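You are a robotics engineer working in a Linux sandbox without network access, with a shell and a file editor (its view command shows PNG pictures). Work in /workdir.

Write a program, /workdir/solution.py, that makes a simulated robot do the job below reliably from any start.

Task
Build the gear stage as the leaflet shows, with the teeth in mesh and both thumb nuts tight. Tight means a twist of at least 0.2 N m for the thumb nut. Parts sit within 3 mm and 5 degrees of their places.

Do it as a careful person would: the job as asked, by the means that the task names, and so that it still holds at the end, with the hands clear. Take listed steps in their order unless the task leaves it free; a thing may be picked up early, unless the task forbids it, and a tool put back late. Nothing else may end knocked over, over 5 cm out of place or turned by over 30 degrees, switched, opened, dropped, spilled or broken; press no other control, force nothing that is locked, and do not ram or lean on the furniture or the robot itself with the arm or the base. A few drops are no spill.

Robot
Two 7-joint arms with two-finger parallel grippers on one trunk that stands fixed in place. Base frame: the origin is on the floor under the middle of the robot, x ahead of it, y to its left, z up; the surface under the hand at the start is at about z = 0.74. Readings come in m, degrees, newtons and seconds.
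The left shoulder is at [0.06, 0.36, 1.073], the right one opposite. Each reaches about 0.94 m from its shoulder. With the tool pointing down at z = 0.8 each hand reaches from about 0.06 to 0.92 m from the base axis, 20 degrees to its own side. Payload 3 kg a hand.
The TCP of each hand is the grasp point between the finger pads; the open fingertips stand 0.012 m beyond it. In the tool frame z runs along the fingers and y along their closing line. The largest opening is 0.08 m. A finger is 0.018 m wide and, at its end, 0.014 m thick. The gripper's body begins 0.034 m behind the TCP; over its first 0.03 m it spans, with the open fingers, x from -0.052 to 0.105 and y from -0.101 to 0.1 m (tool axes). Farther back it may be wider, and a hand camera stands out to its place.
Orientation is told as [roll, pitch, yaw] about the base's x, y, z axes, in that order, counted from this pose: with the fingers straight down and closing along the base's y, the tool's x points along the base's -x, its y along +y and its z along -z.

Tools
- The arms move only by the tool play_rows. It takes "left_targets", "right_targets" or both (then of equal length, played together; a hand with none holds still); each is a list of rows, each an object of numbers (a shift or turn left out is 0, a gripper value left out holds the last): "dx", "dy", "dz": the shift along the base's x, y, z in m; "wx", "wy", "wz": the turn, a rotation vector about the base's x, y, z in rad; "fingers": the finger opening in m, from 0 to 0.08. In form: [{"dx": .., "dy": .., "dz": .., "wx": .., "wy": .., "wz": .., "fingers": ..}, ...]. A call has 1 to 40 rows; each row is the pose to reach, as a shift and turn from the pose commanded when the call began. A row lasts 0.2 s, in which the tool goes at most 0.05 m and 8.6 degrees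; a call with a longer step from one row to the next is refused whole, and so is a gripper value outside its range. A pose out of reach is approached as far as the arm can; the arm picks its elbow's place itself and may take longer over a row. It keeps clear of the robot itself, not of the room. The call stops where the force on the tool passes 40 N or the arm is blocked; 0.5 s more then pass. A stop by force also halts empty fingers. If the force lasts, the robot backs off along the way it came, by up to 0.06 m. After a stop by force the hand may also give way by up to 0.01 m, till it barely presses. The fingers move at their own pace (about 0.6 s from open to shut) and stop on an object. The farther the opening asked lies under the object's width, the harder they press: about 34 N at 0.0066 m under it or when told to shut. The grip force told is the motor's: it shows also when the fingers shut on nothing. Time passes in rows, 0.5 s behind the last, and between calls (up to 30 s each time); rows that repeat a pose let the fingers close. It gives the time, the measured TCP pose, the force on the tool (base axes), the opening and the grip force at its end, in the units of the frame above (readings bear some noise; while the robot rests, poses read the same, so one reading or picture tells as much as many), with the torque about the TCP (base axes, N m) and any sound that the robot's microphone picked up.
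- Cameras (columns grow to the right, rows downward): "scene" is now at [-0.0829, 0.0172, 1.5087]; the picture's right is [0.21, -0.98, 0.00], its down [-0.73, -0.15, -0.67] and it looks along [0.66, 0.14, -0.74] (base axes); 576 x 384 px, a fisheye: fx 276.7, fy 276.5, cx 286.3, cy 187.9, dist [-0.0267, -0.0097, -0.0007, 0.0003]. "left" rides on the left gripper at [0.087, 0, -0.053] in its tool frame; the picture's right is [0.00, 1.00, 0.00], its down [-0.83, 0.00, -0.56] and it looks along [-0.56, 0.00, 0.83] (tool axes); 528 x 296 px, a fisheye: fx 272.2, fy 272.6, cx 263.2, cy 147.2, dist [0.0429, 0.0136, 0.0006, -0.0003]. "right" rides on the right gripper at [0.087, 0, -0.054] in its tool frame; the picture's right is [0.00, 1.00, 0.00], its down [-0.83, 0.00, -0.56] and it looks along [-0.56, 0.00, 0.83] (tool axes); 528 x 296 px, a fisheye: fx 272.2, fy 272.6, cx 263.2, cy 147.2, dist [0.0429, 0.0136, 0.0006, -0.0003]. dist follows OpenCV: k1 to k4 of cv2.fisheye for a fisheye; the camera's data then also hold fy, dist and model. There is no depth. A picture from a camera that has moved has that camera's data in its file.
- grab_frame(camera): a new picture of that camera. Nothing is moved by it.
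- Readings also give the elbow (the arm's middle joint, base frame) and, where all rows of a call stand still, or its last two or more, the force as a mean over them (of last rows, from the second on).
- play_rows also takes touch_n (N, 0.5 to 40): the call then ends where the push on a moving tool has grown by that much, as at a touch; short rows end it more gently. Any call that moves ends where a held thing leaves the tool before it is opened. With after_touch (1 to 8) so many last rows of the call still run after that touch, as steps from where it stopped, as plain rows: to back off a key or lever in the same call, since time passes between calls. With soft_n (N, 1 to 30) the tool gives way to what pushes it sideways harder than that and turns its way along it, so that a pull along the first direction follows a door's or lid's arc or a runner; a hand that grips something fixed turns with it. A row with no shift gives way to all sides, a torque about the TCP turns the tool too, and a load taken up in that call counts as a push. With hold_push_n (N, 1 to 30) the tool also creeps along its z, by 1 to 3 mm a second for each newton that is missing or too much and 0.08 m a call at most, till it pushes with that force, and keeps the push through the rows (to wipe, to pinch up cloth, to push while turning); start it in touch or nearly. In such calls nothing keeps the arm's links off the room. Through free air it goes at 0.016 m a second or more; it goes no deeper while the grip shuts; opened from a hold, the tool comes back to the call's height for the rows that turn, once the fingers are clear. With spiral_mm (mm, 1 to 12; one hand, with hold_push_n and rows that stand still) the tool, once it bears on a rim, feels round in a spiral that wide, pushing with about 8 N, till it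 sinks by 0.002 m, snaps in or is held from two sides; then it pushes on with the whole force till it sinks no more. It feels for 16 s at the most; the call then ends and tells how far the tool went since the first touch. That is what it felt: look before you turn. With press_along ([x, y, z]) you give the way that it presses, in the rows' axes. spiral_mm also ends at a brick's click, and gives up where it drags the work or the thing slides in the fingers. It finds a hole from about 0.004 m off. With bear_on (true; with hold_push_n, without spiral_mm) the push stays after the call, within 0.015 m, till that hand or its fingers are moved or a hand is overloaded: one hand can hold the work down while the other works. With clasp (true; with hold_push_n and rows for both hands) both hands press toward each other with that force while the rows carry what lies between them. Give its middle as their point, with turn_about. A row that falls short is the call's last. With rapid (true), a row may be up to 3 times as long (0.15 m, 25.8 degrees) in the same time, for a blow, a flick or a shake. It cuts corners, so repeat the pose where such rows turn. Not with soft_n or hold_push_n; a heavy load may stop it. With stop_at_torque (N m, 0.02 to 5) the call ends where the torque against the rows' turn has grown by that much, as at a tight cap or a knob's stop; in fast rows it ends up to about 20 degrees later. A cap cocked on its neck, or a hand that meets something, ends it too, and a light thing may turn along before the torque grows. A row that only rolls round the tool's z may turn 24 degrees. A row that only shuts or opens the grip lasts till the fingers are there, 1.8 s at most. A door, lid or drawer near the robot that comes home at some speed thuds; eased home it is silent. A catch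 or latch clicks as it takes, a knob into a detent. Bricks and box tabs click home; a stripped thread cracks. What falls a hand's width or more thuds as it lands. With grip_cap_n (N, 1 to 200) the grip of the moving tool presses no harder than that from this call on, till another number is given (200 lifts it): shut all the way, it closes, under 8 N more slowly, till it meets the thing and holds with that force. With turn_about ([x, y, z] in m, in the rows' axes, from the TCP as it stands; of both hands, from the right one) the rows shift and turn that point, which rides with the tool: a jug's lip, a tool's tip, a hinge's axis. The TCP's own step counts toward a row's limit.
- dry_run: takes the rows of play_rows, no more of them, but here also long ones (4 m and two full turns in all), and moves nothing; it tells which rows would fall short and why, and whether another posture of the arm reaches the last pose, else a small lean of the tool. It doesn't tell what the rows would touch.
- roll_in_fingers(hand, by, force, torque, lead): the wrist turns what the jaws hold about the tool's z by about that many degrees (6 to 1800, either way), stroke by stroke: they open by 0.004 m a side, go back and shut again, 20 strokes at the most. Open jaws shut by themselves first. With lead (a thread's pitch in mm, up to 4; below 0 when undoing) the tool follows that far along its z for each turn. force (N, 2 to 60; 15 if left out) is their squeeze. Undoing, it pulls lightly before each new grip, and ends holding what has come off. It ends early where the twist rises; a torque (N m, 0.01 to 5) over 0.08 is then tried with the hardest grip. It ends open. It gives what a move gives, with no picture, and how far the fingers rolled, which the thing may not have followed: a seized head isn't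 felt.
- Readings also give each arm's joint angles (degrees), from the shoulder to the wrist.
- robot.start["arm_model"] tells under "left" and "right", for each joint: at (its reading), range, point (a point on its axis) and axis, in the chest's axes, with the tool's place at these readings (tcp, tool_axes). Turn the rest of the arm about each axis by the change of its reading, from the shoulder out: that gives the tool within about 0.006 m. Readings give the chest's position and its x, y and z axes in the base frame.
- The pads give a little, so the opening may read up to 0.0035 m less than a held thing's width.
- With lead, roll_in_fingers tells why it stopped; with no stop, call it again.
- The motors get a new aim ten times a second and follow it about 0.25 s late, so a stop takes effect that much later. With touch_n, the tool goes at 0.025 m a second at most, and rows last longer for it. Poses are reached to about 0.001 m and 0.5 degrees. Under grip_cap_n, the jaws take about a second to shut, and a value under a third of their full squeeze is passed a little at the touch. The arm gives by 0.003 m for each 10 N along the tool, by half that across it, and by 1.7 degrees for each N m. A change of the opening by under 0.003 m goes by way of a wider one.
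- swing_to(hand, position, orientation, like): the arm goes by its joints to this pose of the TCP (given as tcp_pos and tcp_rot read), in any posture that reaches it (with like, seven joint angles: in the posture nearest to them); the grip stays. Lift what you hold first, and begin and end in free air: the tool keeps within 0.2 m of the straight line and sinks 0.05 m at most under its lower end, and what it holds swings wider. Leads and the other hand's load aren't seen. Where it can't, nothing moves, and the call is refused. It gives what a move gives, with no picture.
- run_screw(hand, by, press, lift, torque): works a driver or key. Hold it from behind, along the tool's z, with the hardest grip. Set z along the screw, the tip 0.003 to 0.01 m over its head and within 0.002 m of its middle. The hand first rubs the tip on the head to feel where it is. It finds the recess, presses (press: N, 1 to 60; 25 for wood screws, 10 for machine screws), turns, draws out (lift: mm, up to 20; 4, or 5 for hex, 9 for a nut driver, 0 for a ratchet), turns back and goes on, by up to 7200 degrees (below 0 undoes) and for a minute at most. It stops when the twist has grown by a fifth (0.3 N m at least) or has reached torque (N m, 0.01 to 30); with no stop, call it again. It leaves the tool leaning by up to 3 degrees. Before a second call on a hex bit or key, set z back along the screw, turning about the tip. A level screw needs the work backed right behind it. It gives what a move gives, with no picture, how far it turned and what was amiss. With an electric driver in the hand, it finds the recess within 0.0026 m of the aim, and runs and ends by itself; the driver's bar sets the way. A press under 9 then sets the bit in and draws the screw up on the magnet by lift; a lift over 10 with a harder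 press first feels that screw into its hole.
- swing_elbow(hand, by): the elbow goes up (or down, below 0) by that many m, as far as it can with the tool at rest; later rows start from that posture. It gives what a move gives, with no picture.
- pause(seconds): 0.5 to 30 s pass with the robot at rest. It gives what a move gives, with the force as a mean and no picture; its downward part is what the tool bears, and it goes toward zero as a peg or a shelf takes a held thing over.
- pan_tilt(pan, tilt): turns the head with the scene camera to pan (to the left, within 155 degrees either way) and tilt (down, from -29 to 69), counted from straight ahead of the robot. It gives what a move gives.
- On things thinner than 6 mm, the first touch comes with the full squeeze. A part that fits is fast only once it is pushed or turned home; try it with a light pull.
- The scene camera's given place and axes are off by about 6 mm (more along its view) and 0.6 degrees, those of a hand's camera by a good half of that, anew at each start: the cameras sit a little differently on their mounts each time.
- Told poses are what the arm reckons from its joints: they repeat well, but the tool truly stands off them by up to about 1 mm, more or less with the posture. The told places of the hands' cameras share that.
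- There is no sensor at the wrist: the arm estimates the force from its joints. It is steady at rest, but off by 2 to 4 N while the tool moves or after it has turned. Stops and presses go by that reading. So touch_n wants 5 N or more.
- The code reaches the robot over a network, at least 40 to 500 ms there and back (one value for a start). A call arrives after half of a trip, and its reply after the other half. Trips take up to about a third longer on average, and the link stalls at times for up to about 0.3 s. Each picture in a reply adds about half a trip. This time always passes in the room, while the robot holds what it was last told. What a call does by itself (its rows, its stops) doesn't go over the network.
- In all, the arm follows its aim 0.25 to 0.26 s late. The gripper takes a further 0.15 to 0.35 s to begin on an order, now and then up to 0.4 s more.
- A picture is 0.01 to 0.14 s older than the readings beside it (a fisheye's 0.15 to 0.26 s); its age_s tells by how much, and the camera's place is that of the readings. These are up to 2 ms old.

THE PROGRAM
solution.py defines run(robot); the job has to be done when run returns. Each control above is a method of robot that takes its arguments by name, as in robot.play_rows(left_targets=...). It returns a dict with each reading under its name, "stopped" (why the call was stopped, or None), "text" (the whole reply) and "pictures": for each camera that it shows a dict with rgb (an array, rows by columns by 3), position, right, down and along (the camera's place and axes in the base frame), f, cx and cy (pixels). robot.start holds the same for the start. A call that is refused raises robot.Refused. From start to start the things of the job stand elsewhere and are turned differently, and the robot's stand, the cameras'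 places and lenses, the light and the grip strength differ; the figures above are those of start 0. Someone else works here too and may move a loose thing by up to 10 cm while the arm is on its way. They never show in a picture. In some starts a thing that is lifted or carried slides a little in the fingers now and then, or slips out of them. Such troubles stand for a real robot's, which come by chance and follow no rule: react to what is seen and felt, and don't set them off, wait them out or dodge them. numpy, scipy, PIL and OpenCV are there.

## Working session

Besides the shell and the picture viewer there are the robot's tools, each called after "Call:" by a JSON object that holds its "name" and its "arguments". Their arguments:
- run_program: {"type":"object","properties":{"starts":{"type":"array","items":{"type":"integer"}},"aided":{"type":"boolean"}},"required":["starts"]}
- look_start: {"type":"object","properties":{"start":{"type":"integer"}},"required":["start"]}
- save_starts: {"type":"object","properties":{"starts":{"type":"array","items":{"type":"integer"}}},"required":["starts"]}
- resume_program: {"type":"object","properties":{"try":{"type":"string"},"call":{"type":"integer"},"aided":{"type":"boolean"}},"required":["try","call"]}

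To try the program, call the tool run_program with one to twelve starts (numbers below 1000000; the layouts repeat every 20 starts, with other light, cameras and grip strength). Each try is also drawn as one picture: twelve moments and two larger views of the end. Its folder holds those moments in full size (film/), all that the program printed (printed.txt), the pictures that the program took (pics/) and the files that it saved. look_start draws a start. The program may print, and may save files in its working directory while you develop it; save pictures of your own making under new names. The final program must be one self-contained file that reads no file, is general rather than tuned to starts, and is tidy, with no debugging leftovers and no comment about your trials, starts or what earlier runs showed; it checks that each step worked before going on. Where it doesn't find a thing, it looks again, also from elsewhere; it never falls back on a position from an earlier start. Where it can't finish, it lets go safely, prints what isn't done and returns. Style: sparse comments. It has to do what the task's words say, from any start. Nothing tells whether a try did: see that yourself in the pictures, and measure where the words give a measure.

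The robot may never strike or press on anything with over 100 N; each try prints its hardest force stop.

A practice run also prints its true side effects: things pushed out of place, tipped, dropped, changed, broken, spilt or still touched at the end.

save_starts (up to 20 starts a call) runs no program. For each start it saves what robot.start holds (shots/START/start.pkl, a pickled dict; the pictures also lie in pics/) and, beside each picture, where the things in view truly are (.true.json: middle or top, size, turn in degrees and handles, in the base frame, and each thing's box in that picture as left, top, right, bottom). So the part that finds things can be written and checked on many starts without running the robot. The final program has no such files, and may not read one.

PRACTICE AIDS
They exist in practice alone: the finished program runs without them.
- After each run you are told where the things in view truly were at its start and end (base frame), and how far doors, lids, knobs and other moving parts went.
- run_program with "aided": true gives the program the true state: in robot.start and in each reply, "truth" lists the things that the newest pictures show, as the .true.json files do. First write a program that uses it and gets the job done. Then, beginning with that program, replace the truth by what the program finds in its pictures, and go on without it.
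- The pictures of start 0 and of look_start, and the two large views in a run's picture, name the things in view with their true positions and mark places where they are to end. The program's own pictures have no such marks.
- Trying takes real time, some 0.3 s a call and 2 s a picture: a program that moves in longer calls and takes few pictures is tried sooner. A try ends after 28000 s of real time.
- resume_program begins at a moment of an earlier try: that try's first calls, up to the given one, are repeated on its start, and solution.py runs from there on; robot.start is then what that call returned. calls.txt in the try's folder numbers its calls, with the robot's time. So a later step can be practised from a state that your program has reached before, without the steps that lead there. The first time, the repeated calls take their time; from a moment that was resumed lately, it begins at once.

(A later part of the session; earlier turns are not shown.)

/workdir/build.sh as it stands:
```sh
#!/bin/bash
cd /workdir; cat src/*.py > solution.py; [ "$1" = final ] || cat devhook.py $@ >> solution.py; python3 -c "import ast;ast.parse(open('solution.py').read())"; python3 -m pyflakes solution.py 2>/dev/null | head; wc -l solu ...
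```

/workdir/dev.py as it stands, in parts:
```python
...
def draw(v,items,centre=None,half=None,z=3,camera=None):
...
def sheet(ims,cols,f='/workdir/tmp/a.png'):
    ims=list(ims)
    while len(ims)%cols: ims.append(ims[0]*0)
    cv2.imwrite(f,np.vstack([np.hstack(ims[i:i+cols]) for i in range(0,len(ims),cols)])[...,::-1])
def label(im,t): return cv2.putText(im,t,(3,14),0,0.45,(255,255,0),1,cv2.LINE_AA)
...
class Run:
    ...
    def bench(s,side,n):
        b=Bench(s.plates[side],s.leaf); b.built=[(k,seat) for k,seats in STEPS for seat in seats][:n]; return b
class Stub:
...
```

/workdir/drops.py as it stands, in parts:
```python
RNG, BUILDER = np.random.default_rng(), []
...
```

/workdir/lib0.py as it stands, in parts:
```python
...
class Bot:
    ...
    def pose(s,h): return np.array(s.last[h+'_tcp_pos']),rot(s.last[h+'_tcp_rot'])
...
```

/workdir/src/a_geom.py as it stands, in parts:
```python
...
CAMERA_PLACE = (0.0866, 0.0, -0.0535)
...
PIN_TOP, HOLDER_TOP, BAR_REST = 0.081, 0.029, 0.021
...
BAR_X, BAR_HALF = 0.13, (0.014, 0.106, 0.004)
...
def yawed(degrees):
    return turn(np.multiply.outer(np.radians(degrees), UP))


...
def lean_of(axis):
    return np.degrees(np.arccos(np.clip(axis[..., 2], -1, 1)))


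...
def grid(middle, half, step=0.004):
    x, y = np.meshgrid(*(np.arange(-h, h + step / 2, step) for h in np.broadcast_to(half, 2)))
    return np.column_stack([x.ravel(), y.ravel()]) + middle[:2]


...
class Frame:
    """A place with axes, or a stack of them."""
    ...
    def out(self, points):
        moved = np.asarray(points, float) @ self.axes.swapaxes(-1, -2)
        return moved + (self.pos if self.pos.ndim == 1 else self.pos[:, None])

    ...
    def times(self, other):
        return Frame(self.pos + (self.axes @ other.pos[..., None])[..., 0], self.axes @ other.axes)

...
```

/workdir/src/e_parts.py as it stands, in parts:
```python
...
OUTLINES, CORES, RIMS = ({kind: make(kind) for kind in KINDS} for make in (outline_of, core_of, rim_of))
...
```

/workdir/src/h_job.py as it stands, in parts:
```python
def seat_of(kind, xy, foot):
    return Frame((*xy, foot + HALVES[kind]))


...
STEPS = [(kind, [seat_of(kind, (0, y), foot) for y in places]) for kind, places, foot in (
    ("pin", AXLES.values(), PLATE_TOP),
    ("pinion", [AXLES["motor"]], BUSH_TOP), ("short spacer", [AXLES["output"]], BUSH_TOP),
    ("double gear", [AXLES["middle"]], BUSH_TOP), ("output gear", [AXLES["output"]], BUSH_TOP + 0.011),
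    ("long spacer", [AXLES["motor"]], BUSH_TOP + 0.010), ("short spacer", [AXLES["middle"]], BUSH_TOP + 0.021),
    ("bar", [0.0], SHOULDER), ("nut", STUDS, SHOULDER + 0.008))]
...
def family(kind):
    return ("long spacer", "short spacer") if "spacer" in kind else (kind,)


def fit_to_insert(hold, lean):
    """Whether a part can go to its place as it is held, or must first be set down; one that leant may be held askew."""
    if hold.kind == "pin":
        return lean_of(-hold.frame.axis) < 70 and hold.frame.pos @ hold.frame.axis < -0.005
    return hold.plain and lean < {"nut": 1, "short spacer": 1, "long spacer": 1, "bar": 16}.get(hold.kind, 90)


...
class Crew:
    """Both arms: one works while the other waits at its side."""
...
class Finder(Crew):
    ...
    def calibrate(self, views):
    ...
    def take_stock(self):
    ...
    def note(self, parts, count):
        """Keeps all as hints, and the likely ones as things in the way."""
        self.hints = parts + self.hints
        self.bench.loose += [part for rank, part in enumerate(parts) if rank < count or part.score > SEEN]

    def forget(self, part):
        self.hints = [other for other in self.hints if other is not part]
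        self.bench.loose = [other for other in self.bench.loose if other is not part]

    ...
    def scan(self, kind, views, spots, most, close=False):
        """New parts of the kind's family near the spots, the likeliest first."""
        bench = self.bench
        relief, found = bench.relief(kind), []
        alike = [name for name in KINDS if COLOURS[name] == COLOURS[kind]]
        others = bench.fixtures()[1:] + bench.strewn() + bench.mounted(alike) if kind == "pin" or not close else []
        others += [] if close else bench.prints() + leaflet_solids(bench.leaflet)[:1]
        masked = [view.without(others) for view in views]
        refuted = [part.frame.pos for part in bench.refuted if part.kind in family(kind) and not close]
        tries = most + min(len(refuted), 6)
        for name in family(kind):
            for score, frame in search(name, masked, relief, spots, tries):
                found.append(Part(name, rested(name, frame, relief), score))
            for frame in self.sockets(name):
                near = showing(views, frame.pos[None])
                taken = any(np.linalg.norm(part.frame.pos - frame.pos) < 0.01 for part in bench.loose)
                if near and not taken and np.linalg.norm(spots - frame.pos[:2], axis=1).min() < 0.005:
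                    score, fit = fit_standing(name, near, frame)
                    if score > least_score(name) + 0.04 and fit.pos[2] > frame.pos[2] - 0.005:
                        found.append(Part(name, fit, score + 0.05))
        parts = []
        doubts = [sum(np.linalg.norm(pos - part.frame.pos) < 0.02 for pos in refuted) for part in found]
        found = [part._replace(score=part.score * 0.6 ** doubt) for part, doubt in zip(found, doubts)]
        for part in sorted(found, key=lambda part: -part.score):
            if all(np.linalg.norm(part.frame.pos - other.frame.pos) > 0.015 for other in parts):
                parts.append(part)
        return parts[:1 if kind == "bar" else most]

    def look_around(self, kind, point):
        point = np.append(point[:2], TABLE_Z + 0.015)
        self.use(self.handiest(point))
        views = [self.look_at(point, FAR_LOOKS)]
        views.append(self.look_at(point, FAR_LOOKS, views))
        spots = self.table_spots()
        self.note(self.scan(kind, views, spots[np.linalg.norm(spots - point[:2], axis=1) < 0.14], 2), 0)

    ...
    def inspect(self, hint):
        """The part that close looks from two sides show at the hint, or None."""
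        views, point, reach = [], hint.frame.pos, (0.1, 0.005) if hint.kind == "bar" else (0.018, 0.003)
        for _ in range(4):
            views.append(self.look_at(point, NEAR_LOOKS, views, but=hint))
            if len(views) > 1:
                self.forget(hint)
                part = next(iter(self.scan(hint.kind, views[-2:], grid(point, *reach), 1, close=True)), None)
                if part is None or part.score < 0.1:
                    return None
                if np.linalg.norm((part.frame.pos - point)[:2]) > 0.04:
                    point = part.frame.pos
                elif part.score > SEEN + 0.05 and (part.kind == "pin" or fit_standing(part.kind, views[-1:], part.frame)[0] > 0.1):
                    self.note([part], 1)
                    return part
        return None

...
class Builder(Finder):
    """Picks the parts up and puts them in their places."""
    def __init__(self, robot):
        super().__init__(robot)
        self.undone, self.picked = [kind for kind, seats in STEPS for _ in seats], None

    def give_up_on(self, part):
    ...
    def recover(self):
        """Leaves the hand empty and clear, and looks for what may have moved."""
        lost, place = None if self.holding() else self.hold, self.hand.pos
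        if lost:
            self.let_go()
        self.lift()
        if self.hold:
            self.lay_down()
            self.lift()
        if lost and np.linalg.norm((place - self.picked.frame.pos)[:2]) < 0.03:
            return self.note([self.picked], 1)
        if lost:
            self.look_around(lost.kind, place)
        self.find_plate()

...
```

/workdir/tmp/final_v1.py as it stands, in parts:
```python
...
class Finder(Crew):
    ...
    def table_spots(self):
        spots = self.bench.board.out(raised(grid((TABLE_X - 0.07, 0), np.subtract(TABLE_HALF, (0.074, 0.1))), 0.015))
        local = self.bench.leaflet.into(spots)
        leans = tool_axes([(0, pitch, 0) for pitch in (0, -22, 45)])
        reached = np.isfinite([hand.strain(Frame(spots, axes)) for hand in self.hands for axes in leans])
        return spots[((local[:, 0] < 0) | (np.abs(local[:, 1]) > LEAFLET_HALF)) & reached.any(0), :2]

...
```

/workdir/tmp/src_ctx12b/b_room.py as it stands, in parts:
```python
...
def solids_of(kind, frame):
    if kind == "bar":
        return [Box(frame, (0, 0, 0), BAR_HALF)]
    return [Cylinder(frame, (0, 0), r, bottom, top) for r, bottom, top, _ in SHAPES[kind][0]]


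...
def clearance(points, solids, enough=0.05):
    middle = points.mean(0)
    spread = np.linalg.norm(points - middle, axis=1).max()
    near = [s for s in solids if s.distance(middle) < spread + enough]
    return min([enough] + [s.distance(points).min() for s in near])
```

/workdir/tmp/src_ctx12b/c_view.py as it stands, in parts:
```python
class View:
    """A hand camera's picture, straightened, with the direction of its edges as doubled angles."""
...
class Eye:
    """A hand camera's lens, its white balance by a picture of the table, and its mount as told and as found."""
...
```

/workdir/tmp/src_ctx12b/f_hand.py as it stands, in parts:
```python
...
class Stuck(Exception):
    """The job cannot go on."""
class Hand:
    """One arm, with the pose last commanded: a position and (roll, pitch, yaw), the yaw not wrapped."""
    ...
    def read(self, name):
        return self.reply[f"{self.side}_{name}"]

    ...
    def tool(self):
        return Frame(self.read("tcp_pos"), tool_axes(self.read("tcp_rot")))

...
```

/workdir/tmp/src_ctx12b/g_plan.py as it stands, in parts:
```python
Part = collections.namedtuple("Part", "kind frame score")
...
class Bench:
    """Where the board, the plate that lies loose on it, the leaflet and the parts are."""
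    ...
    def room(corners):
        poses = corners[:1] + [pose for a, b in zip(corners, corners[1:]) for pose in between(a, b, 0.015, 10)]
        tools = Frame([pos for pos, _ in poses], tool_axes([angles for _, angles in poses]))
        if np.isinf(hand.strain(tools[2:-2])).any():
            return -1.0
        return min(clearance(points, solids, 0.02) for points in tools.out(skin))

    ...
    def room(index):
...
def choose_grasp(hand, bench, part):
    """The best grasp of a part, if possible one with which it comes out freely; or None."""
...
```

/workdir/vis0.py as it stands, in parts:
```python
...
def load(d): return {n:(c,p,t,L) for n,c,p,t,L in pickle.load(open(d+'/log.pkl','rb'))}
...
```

View /workdir/runs/045_start144/film.png

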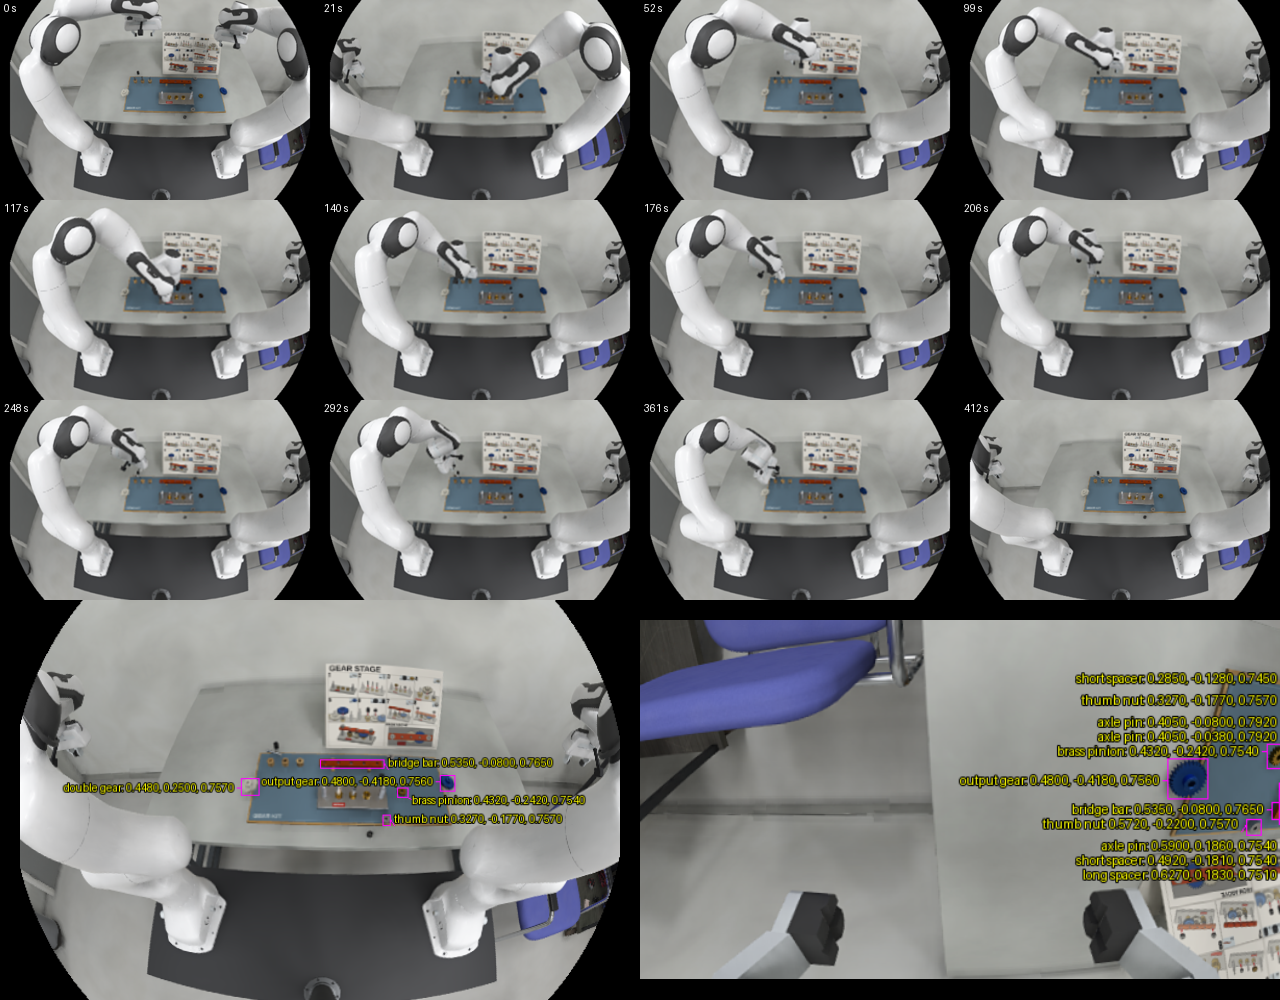

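```bash
cd /workdir; cat runs/045_start144/pics/123_left.json; echo; ls runs/045_start144/pics/*.png | xargs -n1 basename | tr '\n' ' '; cat > tmp/picrun.py <<'E'
from dev import *
from PIL import Image
class PicRun:
    """Views of a run without the dev hook, from its pics folder."""
    def __init__(s,d):
        s.d='/workdir/runs/'+d+'/pics/'; s.names=sorted(os.path.basename(f)[:-4] for f in glob.glob(s.d+'*.png') if 'scene' not in f and not os.path.basename(f).startswith('000'))
        s.eyes={}
        for n in s.names[:2]: s.eyes[n.split('_')[1]]=Eye(s.pic(n))
    def pic(s,n):
        j=json.load(open(s.d+n+'.json')); j=j.get('camera',j) if isinstance(j.get('camera'),dict) else j
        p={k:(np.array(v) if isinstance(v,list) else v) for k,v in j.items()}; p['rgb']=np.array(Image.open(s.d+n+'.png').convert('RGB')); return p
    def view(s,n,opening=0.08):
        n=[m for m in s.names if int(m[:3])==n][0] if isinstance(n,int) else n
        p=s.pic(n); side=n.split('_')[1]; eye=s.eyes[side]
        axes=np.column_stack([p[k] for k in ('right','down','along')])@eye.told.axes.T
        v=View(p,eye,p['position']-axes@np.array(CAMERA_PLACE),opening); v.side,v.name=side,n; return v
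E
export PYTHONPATH=$PYTHONPATH:.:tmp; python3 - <<'E'
from picrun import *
R=PicRun('045_start144')
ims=[]
names=[n for n in R.names if int(n[:3])>=100][:24]
for n in names:
    v=R.view(n); print(n,np.round(v.tool.pos,3),end='; ')
    ims.append(label(draw(v,[],np.array([0.575,0.186,0.754]),100,z=1),n))
sheet(ims,6)
E
```

```text
{"position": [0.4759, 0.2535, 0.9214], "right": [0.7089, 0.7054, -0.0041], "down": [0.5832, -0.5828, 0.566], "along": [0.3968, -0.4036, -0.8244], "f": 272.2, "cx": 263.2, "cy": 147.2, "fy": 272.6, "dist": [0.0429, 0.0136, 0.0006, -0.0003], "model": "fisheye", "age_s": 0.185}
000_left.png 000_right.png 000_scene.png 003_left.png 004_right.png 008_right.png 011_right.png 014_right.png 017_right.png 021_right.png 024_right.png 027_right.png 029_right.png 037_left.png 040_left.png 043_left.png 046_left.png 049_left.png 052_left.png 055_left.png 058_left.png 062_left.png 064_left.png 075_left.png 079_left.png 085_left.png 088_left.png 091_left.png 100_left.png 106_left.png 109_left.png 112_left.png 121_left.png 123_left.png 134_left.png 136_left.png 140_left.png 142_left.png 145_left.png 149_left.png 151_left.png 162_left.png 165_left.png 175_left.png 178_left.png 188_left.png 191_left.png 200_left.png 203_left.png 214_left.png 218_left.png 231_left.png 234_left.png 245_left.png 248_left.png 259_left.png 262_left.png 273_left.png 276_left.png 100_left [ 0.4  -0.08  0.84]; 106_left [ 0.4  -0.08  0.86]; 109_left [0.54 0.19 0.87]; 112_left [0.54 0.19 0.87]; 121_left [0.54 0.19 0.87]; 123_left [0.54 0.19 0.87]; 134_left [0.54 0.19 0.87]; 136_left [0.54 0.19 0.87]; 140_left [0.54 0.19 0.87]; 142_left [0.52 0.17 0.94]; 145_left [0.54 0.22 0.94]; 149_left [0.59 0.19 0.84]; 151_left [0.58 0.19 0.84]; 162_left [0.58 0.18 0.85]; 165_left [0.58 0.19 0.85]; 175_left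 [0.58 0.18 0.85]; 178_left [0.58 0.19 0.85]; 188_left [0.58 0.18 0.85]; 191_left [0.58 0.19 0.85]; 200_left [0.58 0.18 0.85]; 203_left [0.58 0.19 0.85]; 214_left [0.58 0.18 0.85]; 218_left [0.58 0.19 0.85]; 231_left [0.58 0.18 0.85]; 
```

View /workdir/tmp/a.png

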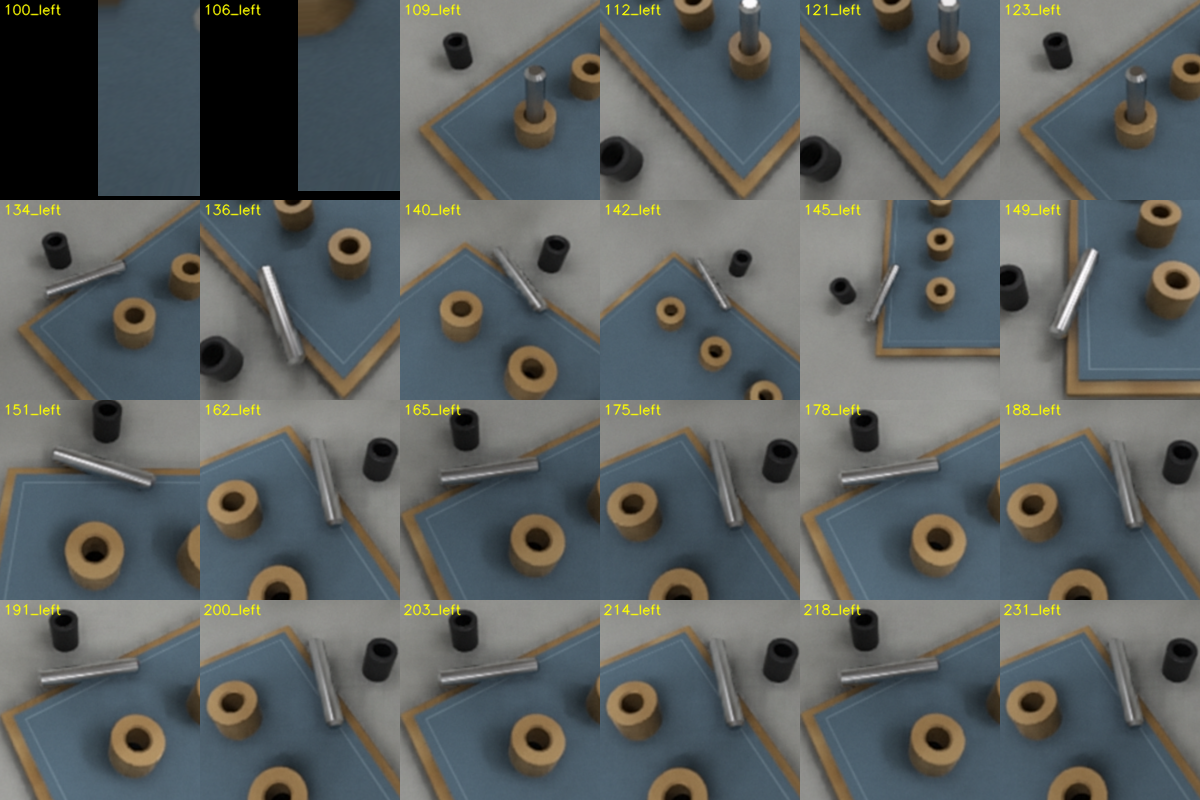

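```bash
cd /workdir; export PYTHONPATH=$PYTHONPATH:.:tmp; cat > tmp/t144.py <<'E'
from picrun import *
R=PicRun('045_start144')
f='tmp/cal144.pkl'
if not os.path.exists(f):
    V=[R.view(n) for n in (37,40,43,46,49,52,55,58)]
    sc,kit=calibrate(V,Frame((0.405,-0.08,0.74))); m=R.eyes['left'].mount
    pickle.dump((sc,kit.pos,kit.axes,m.pos,m.axes),open(f,'wb'))
sc,kp,ka,mp,ma=pickle.load(open(f,'rb')); kit=Frame(kp,ka); R.eyes['left'].mount=Frame(mp,ma)
F=Builder(Stub(144)); lf=yawed(2); F.bench=Bench(kit,Frame(np.array([0.725,-0.203,0.74])-0.0965*lf[:,0],lf)); F.hand=F.hands[0]
F.bench.built=[('pin',s) for s in STEPS[0][1][:2]]
F.bench.loose=[Part('long spacer',Frame((0.627,0.183,0.751)),0.5),Part('bar',kit.times(seat_of('bar',(BAR_X,0),BAR_REST)),1.0)]
c=np.array([0.59,0.186,0.754])
if __name__=='__main__':
    print(sc,kit.pos,kit.yaw); ims=[]
    for idx in ((149,151),(162,165),(175,178),(259,262)):
        V=[R.view(i) for i in idx]
        P=F.scan('pin',V,grid(c+(-0.005,0,0),0.018,0.003),1,close=True); p=P[0]
        print(idx,'%.2f'%p.score,np.round((p.frame.pos-c)*1e3,1),'lean %.1f'%lean_of(p.frame.axis),p.frame.axis)
        F.note([p],1); g=choose_grasp(F.hand,F.bench,p); F.forget(p)
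        print('   ',g and (round(g.cost,2),np.round(g.hold.frame.pos*1e3,1),g.hold.frame.axis,g.opening,np.round(g.pose[0],4).tolist(),g.pose[1]))
        ims+=[draw(v,[(OUTLINES['pin'],p.frame)],c,70,z=2) for v in V]
    sheet(ims,4)
E
python3 tmp/t144.py; ls runs/045_start144/film; sed -n 130,175p runs/045_start144/calls.txt | tr '\n' ';'
```

```text
0.549226818456416 [ 0.4  -0.08  0.74] 0.1926687409737888
(149, 151) 0.40 [-1.6  0.   0.2] lean 90.0 [0.39 0.92 0.  ]
    (np.float64(0.1), array([ 5.3,  0. , 17.7]), array([-0.79,  0.  , -0.61]), 0.024, [0.5824, 0.1722, 0.765], array([  -0.  ,   37.5 , -113.25]))
(162, 165) 0.50 [0.7 1.6 0.2] lean 90.0 [-0.42 -0.91  0.  ]
    (np.float64(0.15), array([ 5.3,  0. , 17.7]), array([-0.79,  0.  , -0.61]), 0.024, [0.5844, 0.174, 0.765], array([  -0.  ,   37.5 , -114.75]))
(175, 178) 0.50 [0.2 0.5 0.2] lean 90.0 [-0.41 -0.91  0.  ]
    (np.float64(0.09), array([ 5.3,  0. , 17.7]), array([-0.79,  0.  , -0.61]), 0.024, [0.5841, 0.1728, 0.765], array([  -0.  ,   37.5 , -114.09]))
(259, 262) 0.51 [1.1 0.7 0.2] lean 90.0 [-0.39 -0.92  0.  ]
    (np.float64(0.13), array([ 7.7,  0. , 19.5]), array([-0.79,  0.  , -0.61]), 0.024, [0.584, 0.1701, 0.765], array([  -0.  ,   37.5 , -113.17]))
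00_0s.png
01_21s.png
02_52s.png
03_99s.png
04_117s.png
05_140s.png
06_176s.png
07_206s.png
08_248s.png
09_292s.png
10_361s.png
11_412s.png
130 214.4 s play_rows;131 215.4 s play_rows;132 218.2 s play_rows;133 219.5 s play_rows;134 220.9 s play_rows;135 222.5 s play_rows;136 224.2 s play_rows;137 225.0 s play_rows;138 225.1 s grab_frame;139 228.3 s play_rows;140 229.1 s play_rows;141 229.2 s grab_frame;142 234.0 s play_rows;143 234.8 s play_rows;144 235.8 s play_rows;145 238.7 s play_rows;146 239.9 s play_rows;147 241.1 s play_rows;148 242.7 s play_rows;149 244.7 s play_rows;150 244.8 s grab_frame;151 248.0 s play_rows;152 248.1 s grab_frame;153 252.7 s play_rows;154 253.6 s play_rows;155 254.6 s play_rows;156 257.4 s play_rows;157 258.6 s play_rows;158 259.9 s play_rows;159 261.5 s play_rows;160 263.2 s play_rows;161 263.3 s grab_frame;162 266.5 s play_rows;163 267.3 s play_rows;164 267.4 s grab_frame;165 272.0 s play_rows;166 273.2 s play_rows;167 276.0 s play_rows;168 277.2 s play_rows;169 278.8 s play_rows;170 280.4 s play_rows;171 282.6 s play_rows;172 282.7 s grab_frame;173 285.9 s play_rows;174 286.7 s play_rows;175 286.8 s grab_frame;
```

View /workdir/tmp/a.png

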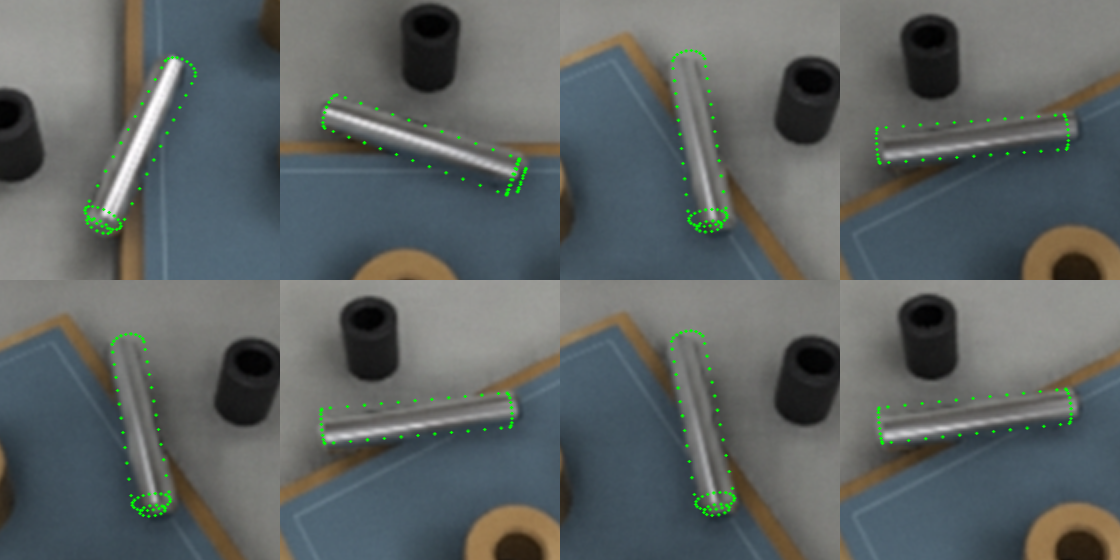

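```bash
cd /workdir; cat > solution.py <<'E'
def run(robot):
    r = robot.start
    print(r["text"][:1500])
    print([t for t in r.get("truth", []) if t["name"] == "axle pin"])
    print([t for t in robot.grab_frame(camera="left").get("truth", []) if t["name"] == "axle pin"])
    robot.grab_frame(camera="scene")
E
```

```text
(no output)
```

Call:
{"name": "resume_program", "arguments": {"try": "045_start144", "call": 157, "aided": true}}

```text
start 144: the program ran to its end; ended at 259 s after 2 calls; force stops 0; side effects: none; picture: runs/046_start144/film.png
truly, at the start (base frame, m): axle pin middle [0.54, 0.09, 0.778], turned -90.0 degrees; axle pin middle [0.54, 0.14, 0.778], turned -90.0 degrees; axle pin middle [0.54, 0.19, 0.778], turned -90.0 degrees; brass pinion middle [0.432, -0.242, 0.754], turned -80.0 degrees; double gear middle [0.448, 0.25, 0.757], turned 164.0 degrees; output gear middle [0.48, -0.418, 0.756], turned -19.0 degrees; short spacer middle [0.285, -0.128, 0.745], turned 63.0 degrees; short spacer middle [0.492, -0.181, 0.754], turned 102.0 degrees; long spacer middle [0.627, 0.183, 0.751], turned 68.0 degrees; bridge bar middle [0.535, -0.08, 0.765], turned -90.0 degrees; thumb nut middle [0.327, -0.177, 0.757], turned -179.0 degrees; thumb nut middle [0.572, -0.22, 0.757], turned -7.0 degrees; gear stage leaflet middle [0.725, -0.203, 0.873], turned -88.0 degrees; gear kit board middle [0.455, -0.08, 0.754], turned -90.0 degrees; gear plate middle [0.405, -0.08, 0.79], turned -90.0 degrees
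truly, at the end (base frame, m): axle pin middle [0.405, -0.038, 0.792], turned -90.0 degrees; axle pin middle [0.405, -0.08, 0.792], turned -120.0 degrees; axle pin middle [0.59, 0.186, 0.754], turned -20.0 degrees; brass pinion middle [0.432, -0.242, 0.754], turned -80.0 degrees; double gear middle [0.448, 0.25, 0.757], turned 164.0 degrees; output gear middle [0.48, -0.418, 0.756], turned -19.0 degrees; short spacer middle [0.285, -0.128, 0.745], turned 63.0 degrees; short spacer middle [0.492, -0.181, 0.754], turned 102.0 degrees; long spacer middle [0.627, 0.183, 0.751], turned 68.0 degrees; bridge bar middle [0.535, -0.08, 0.765], turned -90.0 degrees; thumb nut middle [0.327, -0.177, 0.757], turned -179.0 degrees; thumb nut middle [0.572, -0.22, 0.757], turned -7.0 degrees; gear kit board middle [0.455, -0.08, 0.754], turned -90.0 degrees; gear plate middle [0.405, -0.08, 0.79], turned -90.0 degrees; gear stage leaflet middle [0.725, -0.203, 0.873], turned -88.0 degrees
t: 258.6
left_tcp_pos: [0.5878, 0.198, 0.7763]
left_tcp_rot: [-0.1, 20.4, 79.6]
left_ft_force: [-1.8, -0.7, 0.3]
left_mean force: [-1.75, -0.8, 0.29]
left_ft_torque: [0.1, -0.07, 0.18]
left_opening: 0.0
left_grasp_force: 26.6
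left_joint angles: [13.3, 31.7, 1.6, 122.9, 41.4, 30.3, 57.3]
left_elbow: [0.29, 0.3031, 1.2981]
right_tcp_pos: [0.3501, -0.75, 1.06]
right_tcp_rot: [0.0, -0.1, -0.2]
right_ft_force: [-0.4, -0.3, -0.6]
right_mean force: [-0.44, -0.41, -0.51]
right_ft_torque: [-0.01, -0.06, -0.11]
right_opening: 0.0799
right_grasp_force: 0.0
right_joint angles: [-15.9, -12.1, -36.0, 131.3, -8.2, 58.8, -46.9]
right_elbow: [0.046, -0.4061, 1.3961]
left joints allow a turn about the tool's z of: [330.0, -70.0]
chest position: [-0.0, 0.0002, 1.073]
chest axes: [[1.0, 0.0, 0.0], [0.0, 1.0, 0.0], [0.0, 0.0, 1.0]]
head pan, tilt: [1.4, 56.0]
[{'name': 'axle pin', 'centre': [0.405, -0.038, 0.792], 'size': [0.01, 0.01, 0.058], 'yaw': -90.0, 'tilt': 0, 'foot_top_z': [0.763, 0.821]}, {'name': 'axle pin', 'centre': [0.405, -0.08, 0.792], 'size': [0.01, 0.01, 0.058], 'yaw': -120.0, 'tilt': 0, 'foot_top_z': [0.763, 0.821]}, {'name': 'axle pin', 'centre': [0.59, 0.186, 0.754], 'size': [0.01, 0.01, 0.058], 'yaw': -20.0, 'tilt': 90, 'foot_top_z': [0.747, 0.761]}]
[{'name': 'axle pin', 'centre': [0.405, -0.038, 0.792], 'size': [0.01, 0.01, 0.058], 'yaw': -90.0, 'tilt': 0, 'foot_top_z': [0.763, 0.821]}, {'name': 'axle pin', 'centre': [0.405, -0.08, 0.792], 'size': [0.01, 0.01, 0.058], 'yaw': -120.0, 'tilt': 0, 'foot_top_z': [0.763, 0.821]}, {'name': 'axle pin', 'centre': [0.59, 0.186, 0.754], 'size': [0.01, 0.01, 0.058], 'yaw': -20.0, 'tilt': 90, 'foot_top_z': [0.747, 0.761]}]
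```

```bash
cd /workdir; cp tmp/final_v1.py solution.py; export PYTHONPATH=$PYTHONPATH:.:tmp; cat > tmp/t144b.py <<'E'
from t144 import *
def show(tag,P): print(tag,[(p.kind,'%.2f'%p.score,np.round((p.frame.pos-c)*1e3,1).tolist(),'lean %.0f'%lean_of(p.frame.axis)) for p in P])
h=np.array([0.54,0.19,0.778])
for idx in ((134,136),(136,140)): show(idx,F.scan('pin',[R.view(i) for i in idx],grid(h,0.018,0.003),1,close=True))
F.bench.refuted.append(Part('pin',Frame(h),1.0))
spots=F.table_spots(); P=F.scan('pin',[R.view(i) for i in (142,145)],spots[np.linalg.norm(spots-h[:2],axis=1)<0.14],2); show('around',P)
F.note(P,0); hint=P[0]
for idx in ((149,151),(162,165),(175,178)):
    F.forget(hint); p=F.scan('pin',[R.view(i) for i in idx],grid(hint.frame.pos,0.018,0.003),1,close=True)[0]; show(idx,[p]); F.note([p],1); hint=p
    g=choose_grasp(F.hand,F.bench,p); print('   ',g and (np.round(g.pose[0],4).tolist(),g.pose[1]))
show('loose',F.bench.loose)
E
python3 tmp/t144b.py
```

```text
(134, 136) [('pin', '0.15', [-43.6, 20.3, 24.0], 'lean 0')]
(136, 140) [('pin', '0.08', [-48.6, -12.5, 24.0], 'lean 0')]
around [('pin', '0.49', [-1.9, 1.9, 0.2], 'lean 90'), ('pin', '0.24', [-127.9, 58.1, -3.1], 'lean 81')]
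(149, 151) [('pin', '0.40', [-1.7, -0.0, 0.2], 'lean 90')]
    ([0.5824, 0.1722, 0.765], array([  -0.  ,   37.5 , -113.26]))
(162, 165) [('pin', '0.50', [0.7, 1.6, 0.2], 'lean 90')]
    ([0.5844, 0.174, 0.765], array([  -0.  ,   37.5 , -114.79]))
(175, 178) [('pin', '0.50', [0.2, 0.5, 0.2], 'lean 90')]
    ([0.5841, 0.1728, 0.765], array([  -0.  ,   37.5 , -114.03]))
loose [('long spacer', '0.50', [37.0, -3.0, -3.0], 'lean 0'), ('bar', '1.00', [-55.2, -266.0, 11.0], 'lean 0'), ('pin', '0.24', [-127.9, 58.1, -3.1], 'lean 81'), ('pin', '0.50', [0.2, 0.5, 0.2], 'lean 90')]
```

```bash
cd /workdir; export PYTHONPATH=$PYTHONPATH:.:tmp; cat > tmp/t144c.py <<'E'
from picrun import *
R=PicRun('045_start144'); c=np.array([0.59,0.186,0.754])
def show(tag,P): print(tag,[(p.kind,'%.2f'%p.score,np.round((p.frame.pos-c)*1e3,1).tolist(),'lean %.0f'%lean_of(p.frame.axis)) for p in P],flush=True)
names=list(R.names)
Hand.go=lambda s,*a,**k: True
Hand.look=lambda s: R.view(names.pop(0))
Crew.look_at=lambda s,*a,**k: R.view(names.pop(0))
def use(s,hand): s.hand=hand; s.bench.plate=s.plates[hand]
Crew.use=use
F=Builder(Stub(144)); F.take_stock(); show('stock',F.bench.loose); print(names[0])
F.bench.built=[('pin',s) for s in STEPS[0][1][:2]]
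for p in [p for p in F.bench.loose if p.kind=='pin'][:2]: F.forget(p)
while int(names[0][:3])<134: names.pop(0)
hint=[p for p in F.bench.loose if p.kind=='pin'][0]
p=F.inspect(hint); print(p,names[0]); F.bench.refuted.append(hint); F.look_around('pin',hint.frame.pos); show('pins',[p for p in F.hints if p.kind=='pin'])
for _ in range(4):
    hint=[p for p in F.hints if p.kind=='pin'][0]; print(names[0],end=' '); p=F.inspect(hint); show('',[p])
    g=choose_grasp(F.hand,F.bench,p); print('   ',g and (np.round(g.pose[0],4).tolist(),g.pose[1]))
show('loose',F.bench.loose)
E
python3 tmp/t144c.py
```

```text
stock [('pin', '1.00', [-50.8, -96.0, 24.0], 'lean 0'), ('pin', '1.00', [-51.0, -46.0, 24.0], 'lean 0'), ('pin', '1.00', [-51.1, 4.0, 24.0], 'lean 0'), ('bar', '1.00', [-55.2, -266.0, 11.0], 'lean 0'), ('output gear', '0.32', [-110.7, -605.4, 3.4], 'lean 12'), ('double gear', '0.21', [-143.1, 64.6, 3.4], 'lean 13'), ('pinion', '0.27', [-158.0, -429.7, -0.0], 'lean 0'), ('short spacer', '0.57', [-305.8, -315.2, -8.5], 'lean 0'), ('short spacer', '0.54', [-98.5, -369.0, 0.5], 'lean 0'), ('long spacer', '0.53', [36.5, -3.6, -3.0], 'lean 0'), ('nut', '0.49', [-263.1, -364.2, 3.0], 'lean 0'), ('nut', '0.36', [-18.9, -408.3, 3.0], 'lean 0')]
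062_left
None 142_left
pins [('pin', '0.49', [-1.9, 1.9, 0.2], 'lean 90'), ('pin', '0.26', [4.1, 21.4, -2.0], 'lean 78')]
149_left  [('pin', '0.29', [-5.0, -0.1, 8.5], 'lean 74')]
    ([0.5881, 0.197, 0.7769], array([-0.  , 21.88, 74.47]))
162_left  [('pin', '0.34', [-5.1, 0.6, 8.6], 'lean 71')]
    ([0.5869, 0.1971, 0.7777], array([-0.  , 18.67, 79.43]))
175_left  [('pin', '0.38', [-4.9, 0.8, 7.8], 'lean 72')]
    ([0.5871, 0.1976, 0.7766], array([-0.  , 19.72, 79.43]))
188_left  [('pin', '0.36', [-4.9, 1.1, 7.5], 'lean 73')]
    ([0.5844, 0.1987, 0.7758], array([-16.  ,  26.25,  67.85]))
loose [('bar', '1.00', [-55.2, -266.0, 11.0], 'lean 0'), ('output gear', '0.32', [-110.7, -605.4, 3.4], 'lean 12'), ('double gear', '0.21', [-143.1, 64.6, 3.4], 'lean 13'), ('pinion', '0.27', [-158.0, -429.7, -0.0], 'lean 0'), ('short spacer', '0.57', [-305.8, -315.2, -8.5], 'lean 0'), ('short spacer', '0.54', [-98.5, -369.0, 0.5], 'lean 0'), ('long spacer', '0.53', [36.5, -3.6, -3.0], 'lean 0'), ('nut', '0.49', [-263.1, -364.2, 3.0], 'lean 0'), ('nut', '0.36', [-18.9, -408.3, 3.0], 'lean 0'), ('pin', '0.26', [4.1, 21.4, -2.0], 'lean 78'), ('pin', '0.36', [-4.9, 1.1, 7.5], 'lean 73')]
```

```bash
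cd /workdir; python3 - <<'E'
p='src/h_job.py'; s=open(p).read()
def rep(a,b):
    global s
    assert s.count(a)==1,a
    s=s.replace(a,b)
rep('''def fit_to_insert(hold, lean):''','''def same_thing(one, other):
    """Whether two finds of one family would take up the same room."""
    if one.kind not in family(other.kind):
        return False
    overlap = clearance(one.frame.out(CORES[one.kind]), solids_of(other.kind, other.frame)) < 0.002
    return overlap or np.linalg.norm(one.frame.pos - other.frame.pos) < 0.015


def fit_to_insert(hold, lean):''')
rep('''            if all(np.linalg.norm(part.frame.pos - other.frame.pos) > 0.015 for other in parts):
''','''            if not any(same_thing(part, other) for other in parts):
''')
rep('''                self.forget(hint)
                part = next(''','''                for other in [other for other in self.hints if same_thing(other, hint)]:
                    self.forget(other)
                part = next(''')
rep('''        self.undone, self.picked = [kind for kind, seats in STEPS for _ in seats], None
''','''        self.undone, self.picked, self.misses = [kind for kind, seats in STEPS for _ in seats], None, []
''')
rep('''            return self.note([self.picked], 1)
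''','''            pos = self.picked.frame.pos
            if any(np.linalg.norm(pos - miss) < 0.005 for miss in self.misses):
                self.hand.failed.append((pos, self.hand.angles))
            self.misses.append(pos)
            return self.note([self.picked], 1)
''')
open(p,'w').write(s)
E
export PYTHONPATH=$PYTHONPATH:.:tmp; python3 tmp/t144c.py | tail -12 | cut -c1-250; grep -n "hints\b" src/h_job.py | cut -c1-160
```

```text
062_left
None 142_left
pins [('pin', '0.49', [-1.9, 1.9, 0.2], 'lean 90'), ('pin', '0.21', [-111.7, 78.8, -5.0], 'lean 80')]
149_left  [('pin', '0.40', [-1.7, -0.0, 0.2], 'lean 90')]
    ([0.5824, 0.1722, 0.765], array([  -0.  ,   37.5 , -113.18]))
162_left  [('pin', '0.50', [0.7, 1.6, 0.2], 'lean 90')]
    ([0.5844, 0.174, 0.765], array([  -0.  ,   37.5 , -114.79]))
175_left  [('pin', '0.50', [0.2, 0.5, 0.2], 'lean 90')]
    ([0.5841, 0.1728, 0.765], array([  -0.  ,   37.5 , -114.09]))
188_left  [('pin', '0.49', [0.3, 0.9, 0.2], 'lean 90')]
    ([0.5832, 0.1703, 0.765], array([  -0.  ,   37.5 , -113.27]))
loose [('bar', '1.00', [-55.2, -266.0, 11.0], 'lean 0'), ('output gear', '0.32', [-110.7, -605.4, 3.4], 'lean 12'), ('double gear', '0.21', [-143.1, 64.6, 3.4], 'lean 13'), ('pinion', '0.27', [-158.0, -429.7, -0.0], 'lean 0'), ('short spacer', '0.57'
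161:        self.hints = []
235:        """Keeps all as hints, and the likely ones as things in the way."""
236:        self.hints = parts + self.hints
240:        self.hints = [other for other in self.hints if other is not part]
305:                for other in [other for other in self.hints if same_thing(other, hint)]:
326:            while hints := [part for part in self.hints if part.kind in family(kind) and part not in checked]:
327:                hint = min(hints, key=lambda part: (part.kind != kind, part not in self.bench.loose))
588:            for part in [part for part in self.hints if not set(family(part.kind)) & set(self.undone)]:
```

```bash
cd /workdir; cat d_pins.py; cat > d_drop2.py <<'E'
DROP, CHANCE = {'pin': 3}, 0.75
SPACING = lambda: RNG.choice([0.003, 0.01, 0.02])
_install = Builder.install
def install(s, kind, seats):
    if kind != 'pin': raise Stuck('(test ends after the pins)')
    return _install(s, kind, seats)
Builder.install = install
E
./build.sh d_drop2.py drops.py
```

```text
DROP, CHANCE = {'pin': 3}, 0.7
del STEPS[1:-2]
_build_install = Builder.install
def install(s, kind, seats):
    if kind != 'pin': raise Stuck('pins done')
    return _build_install(s, kind, seats)
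Builder.install = install
SPACING = lambda: 0.03
2046 solution.py
```

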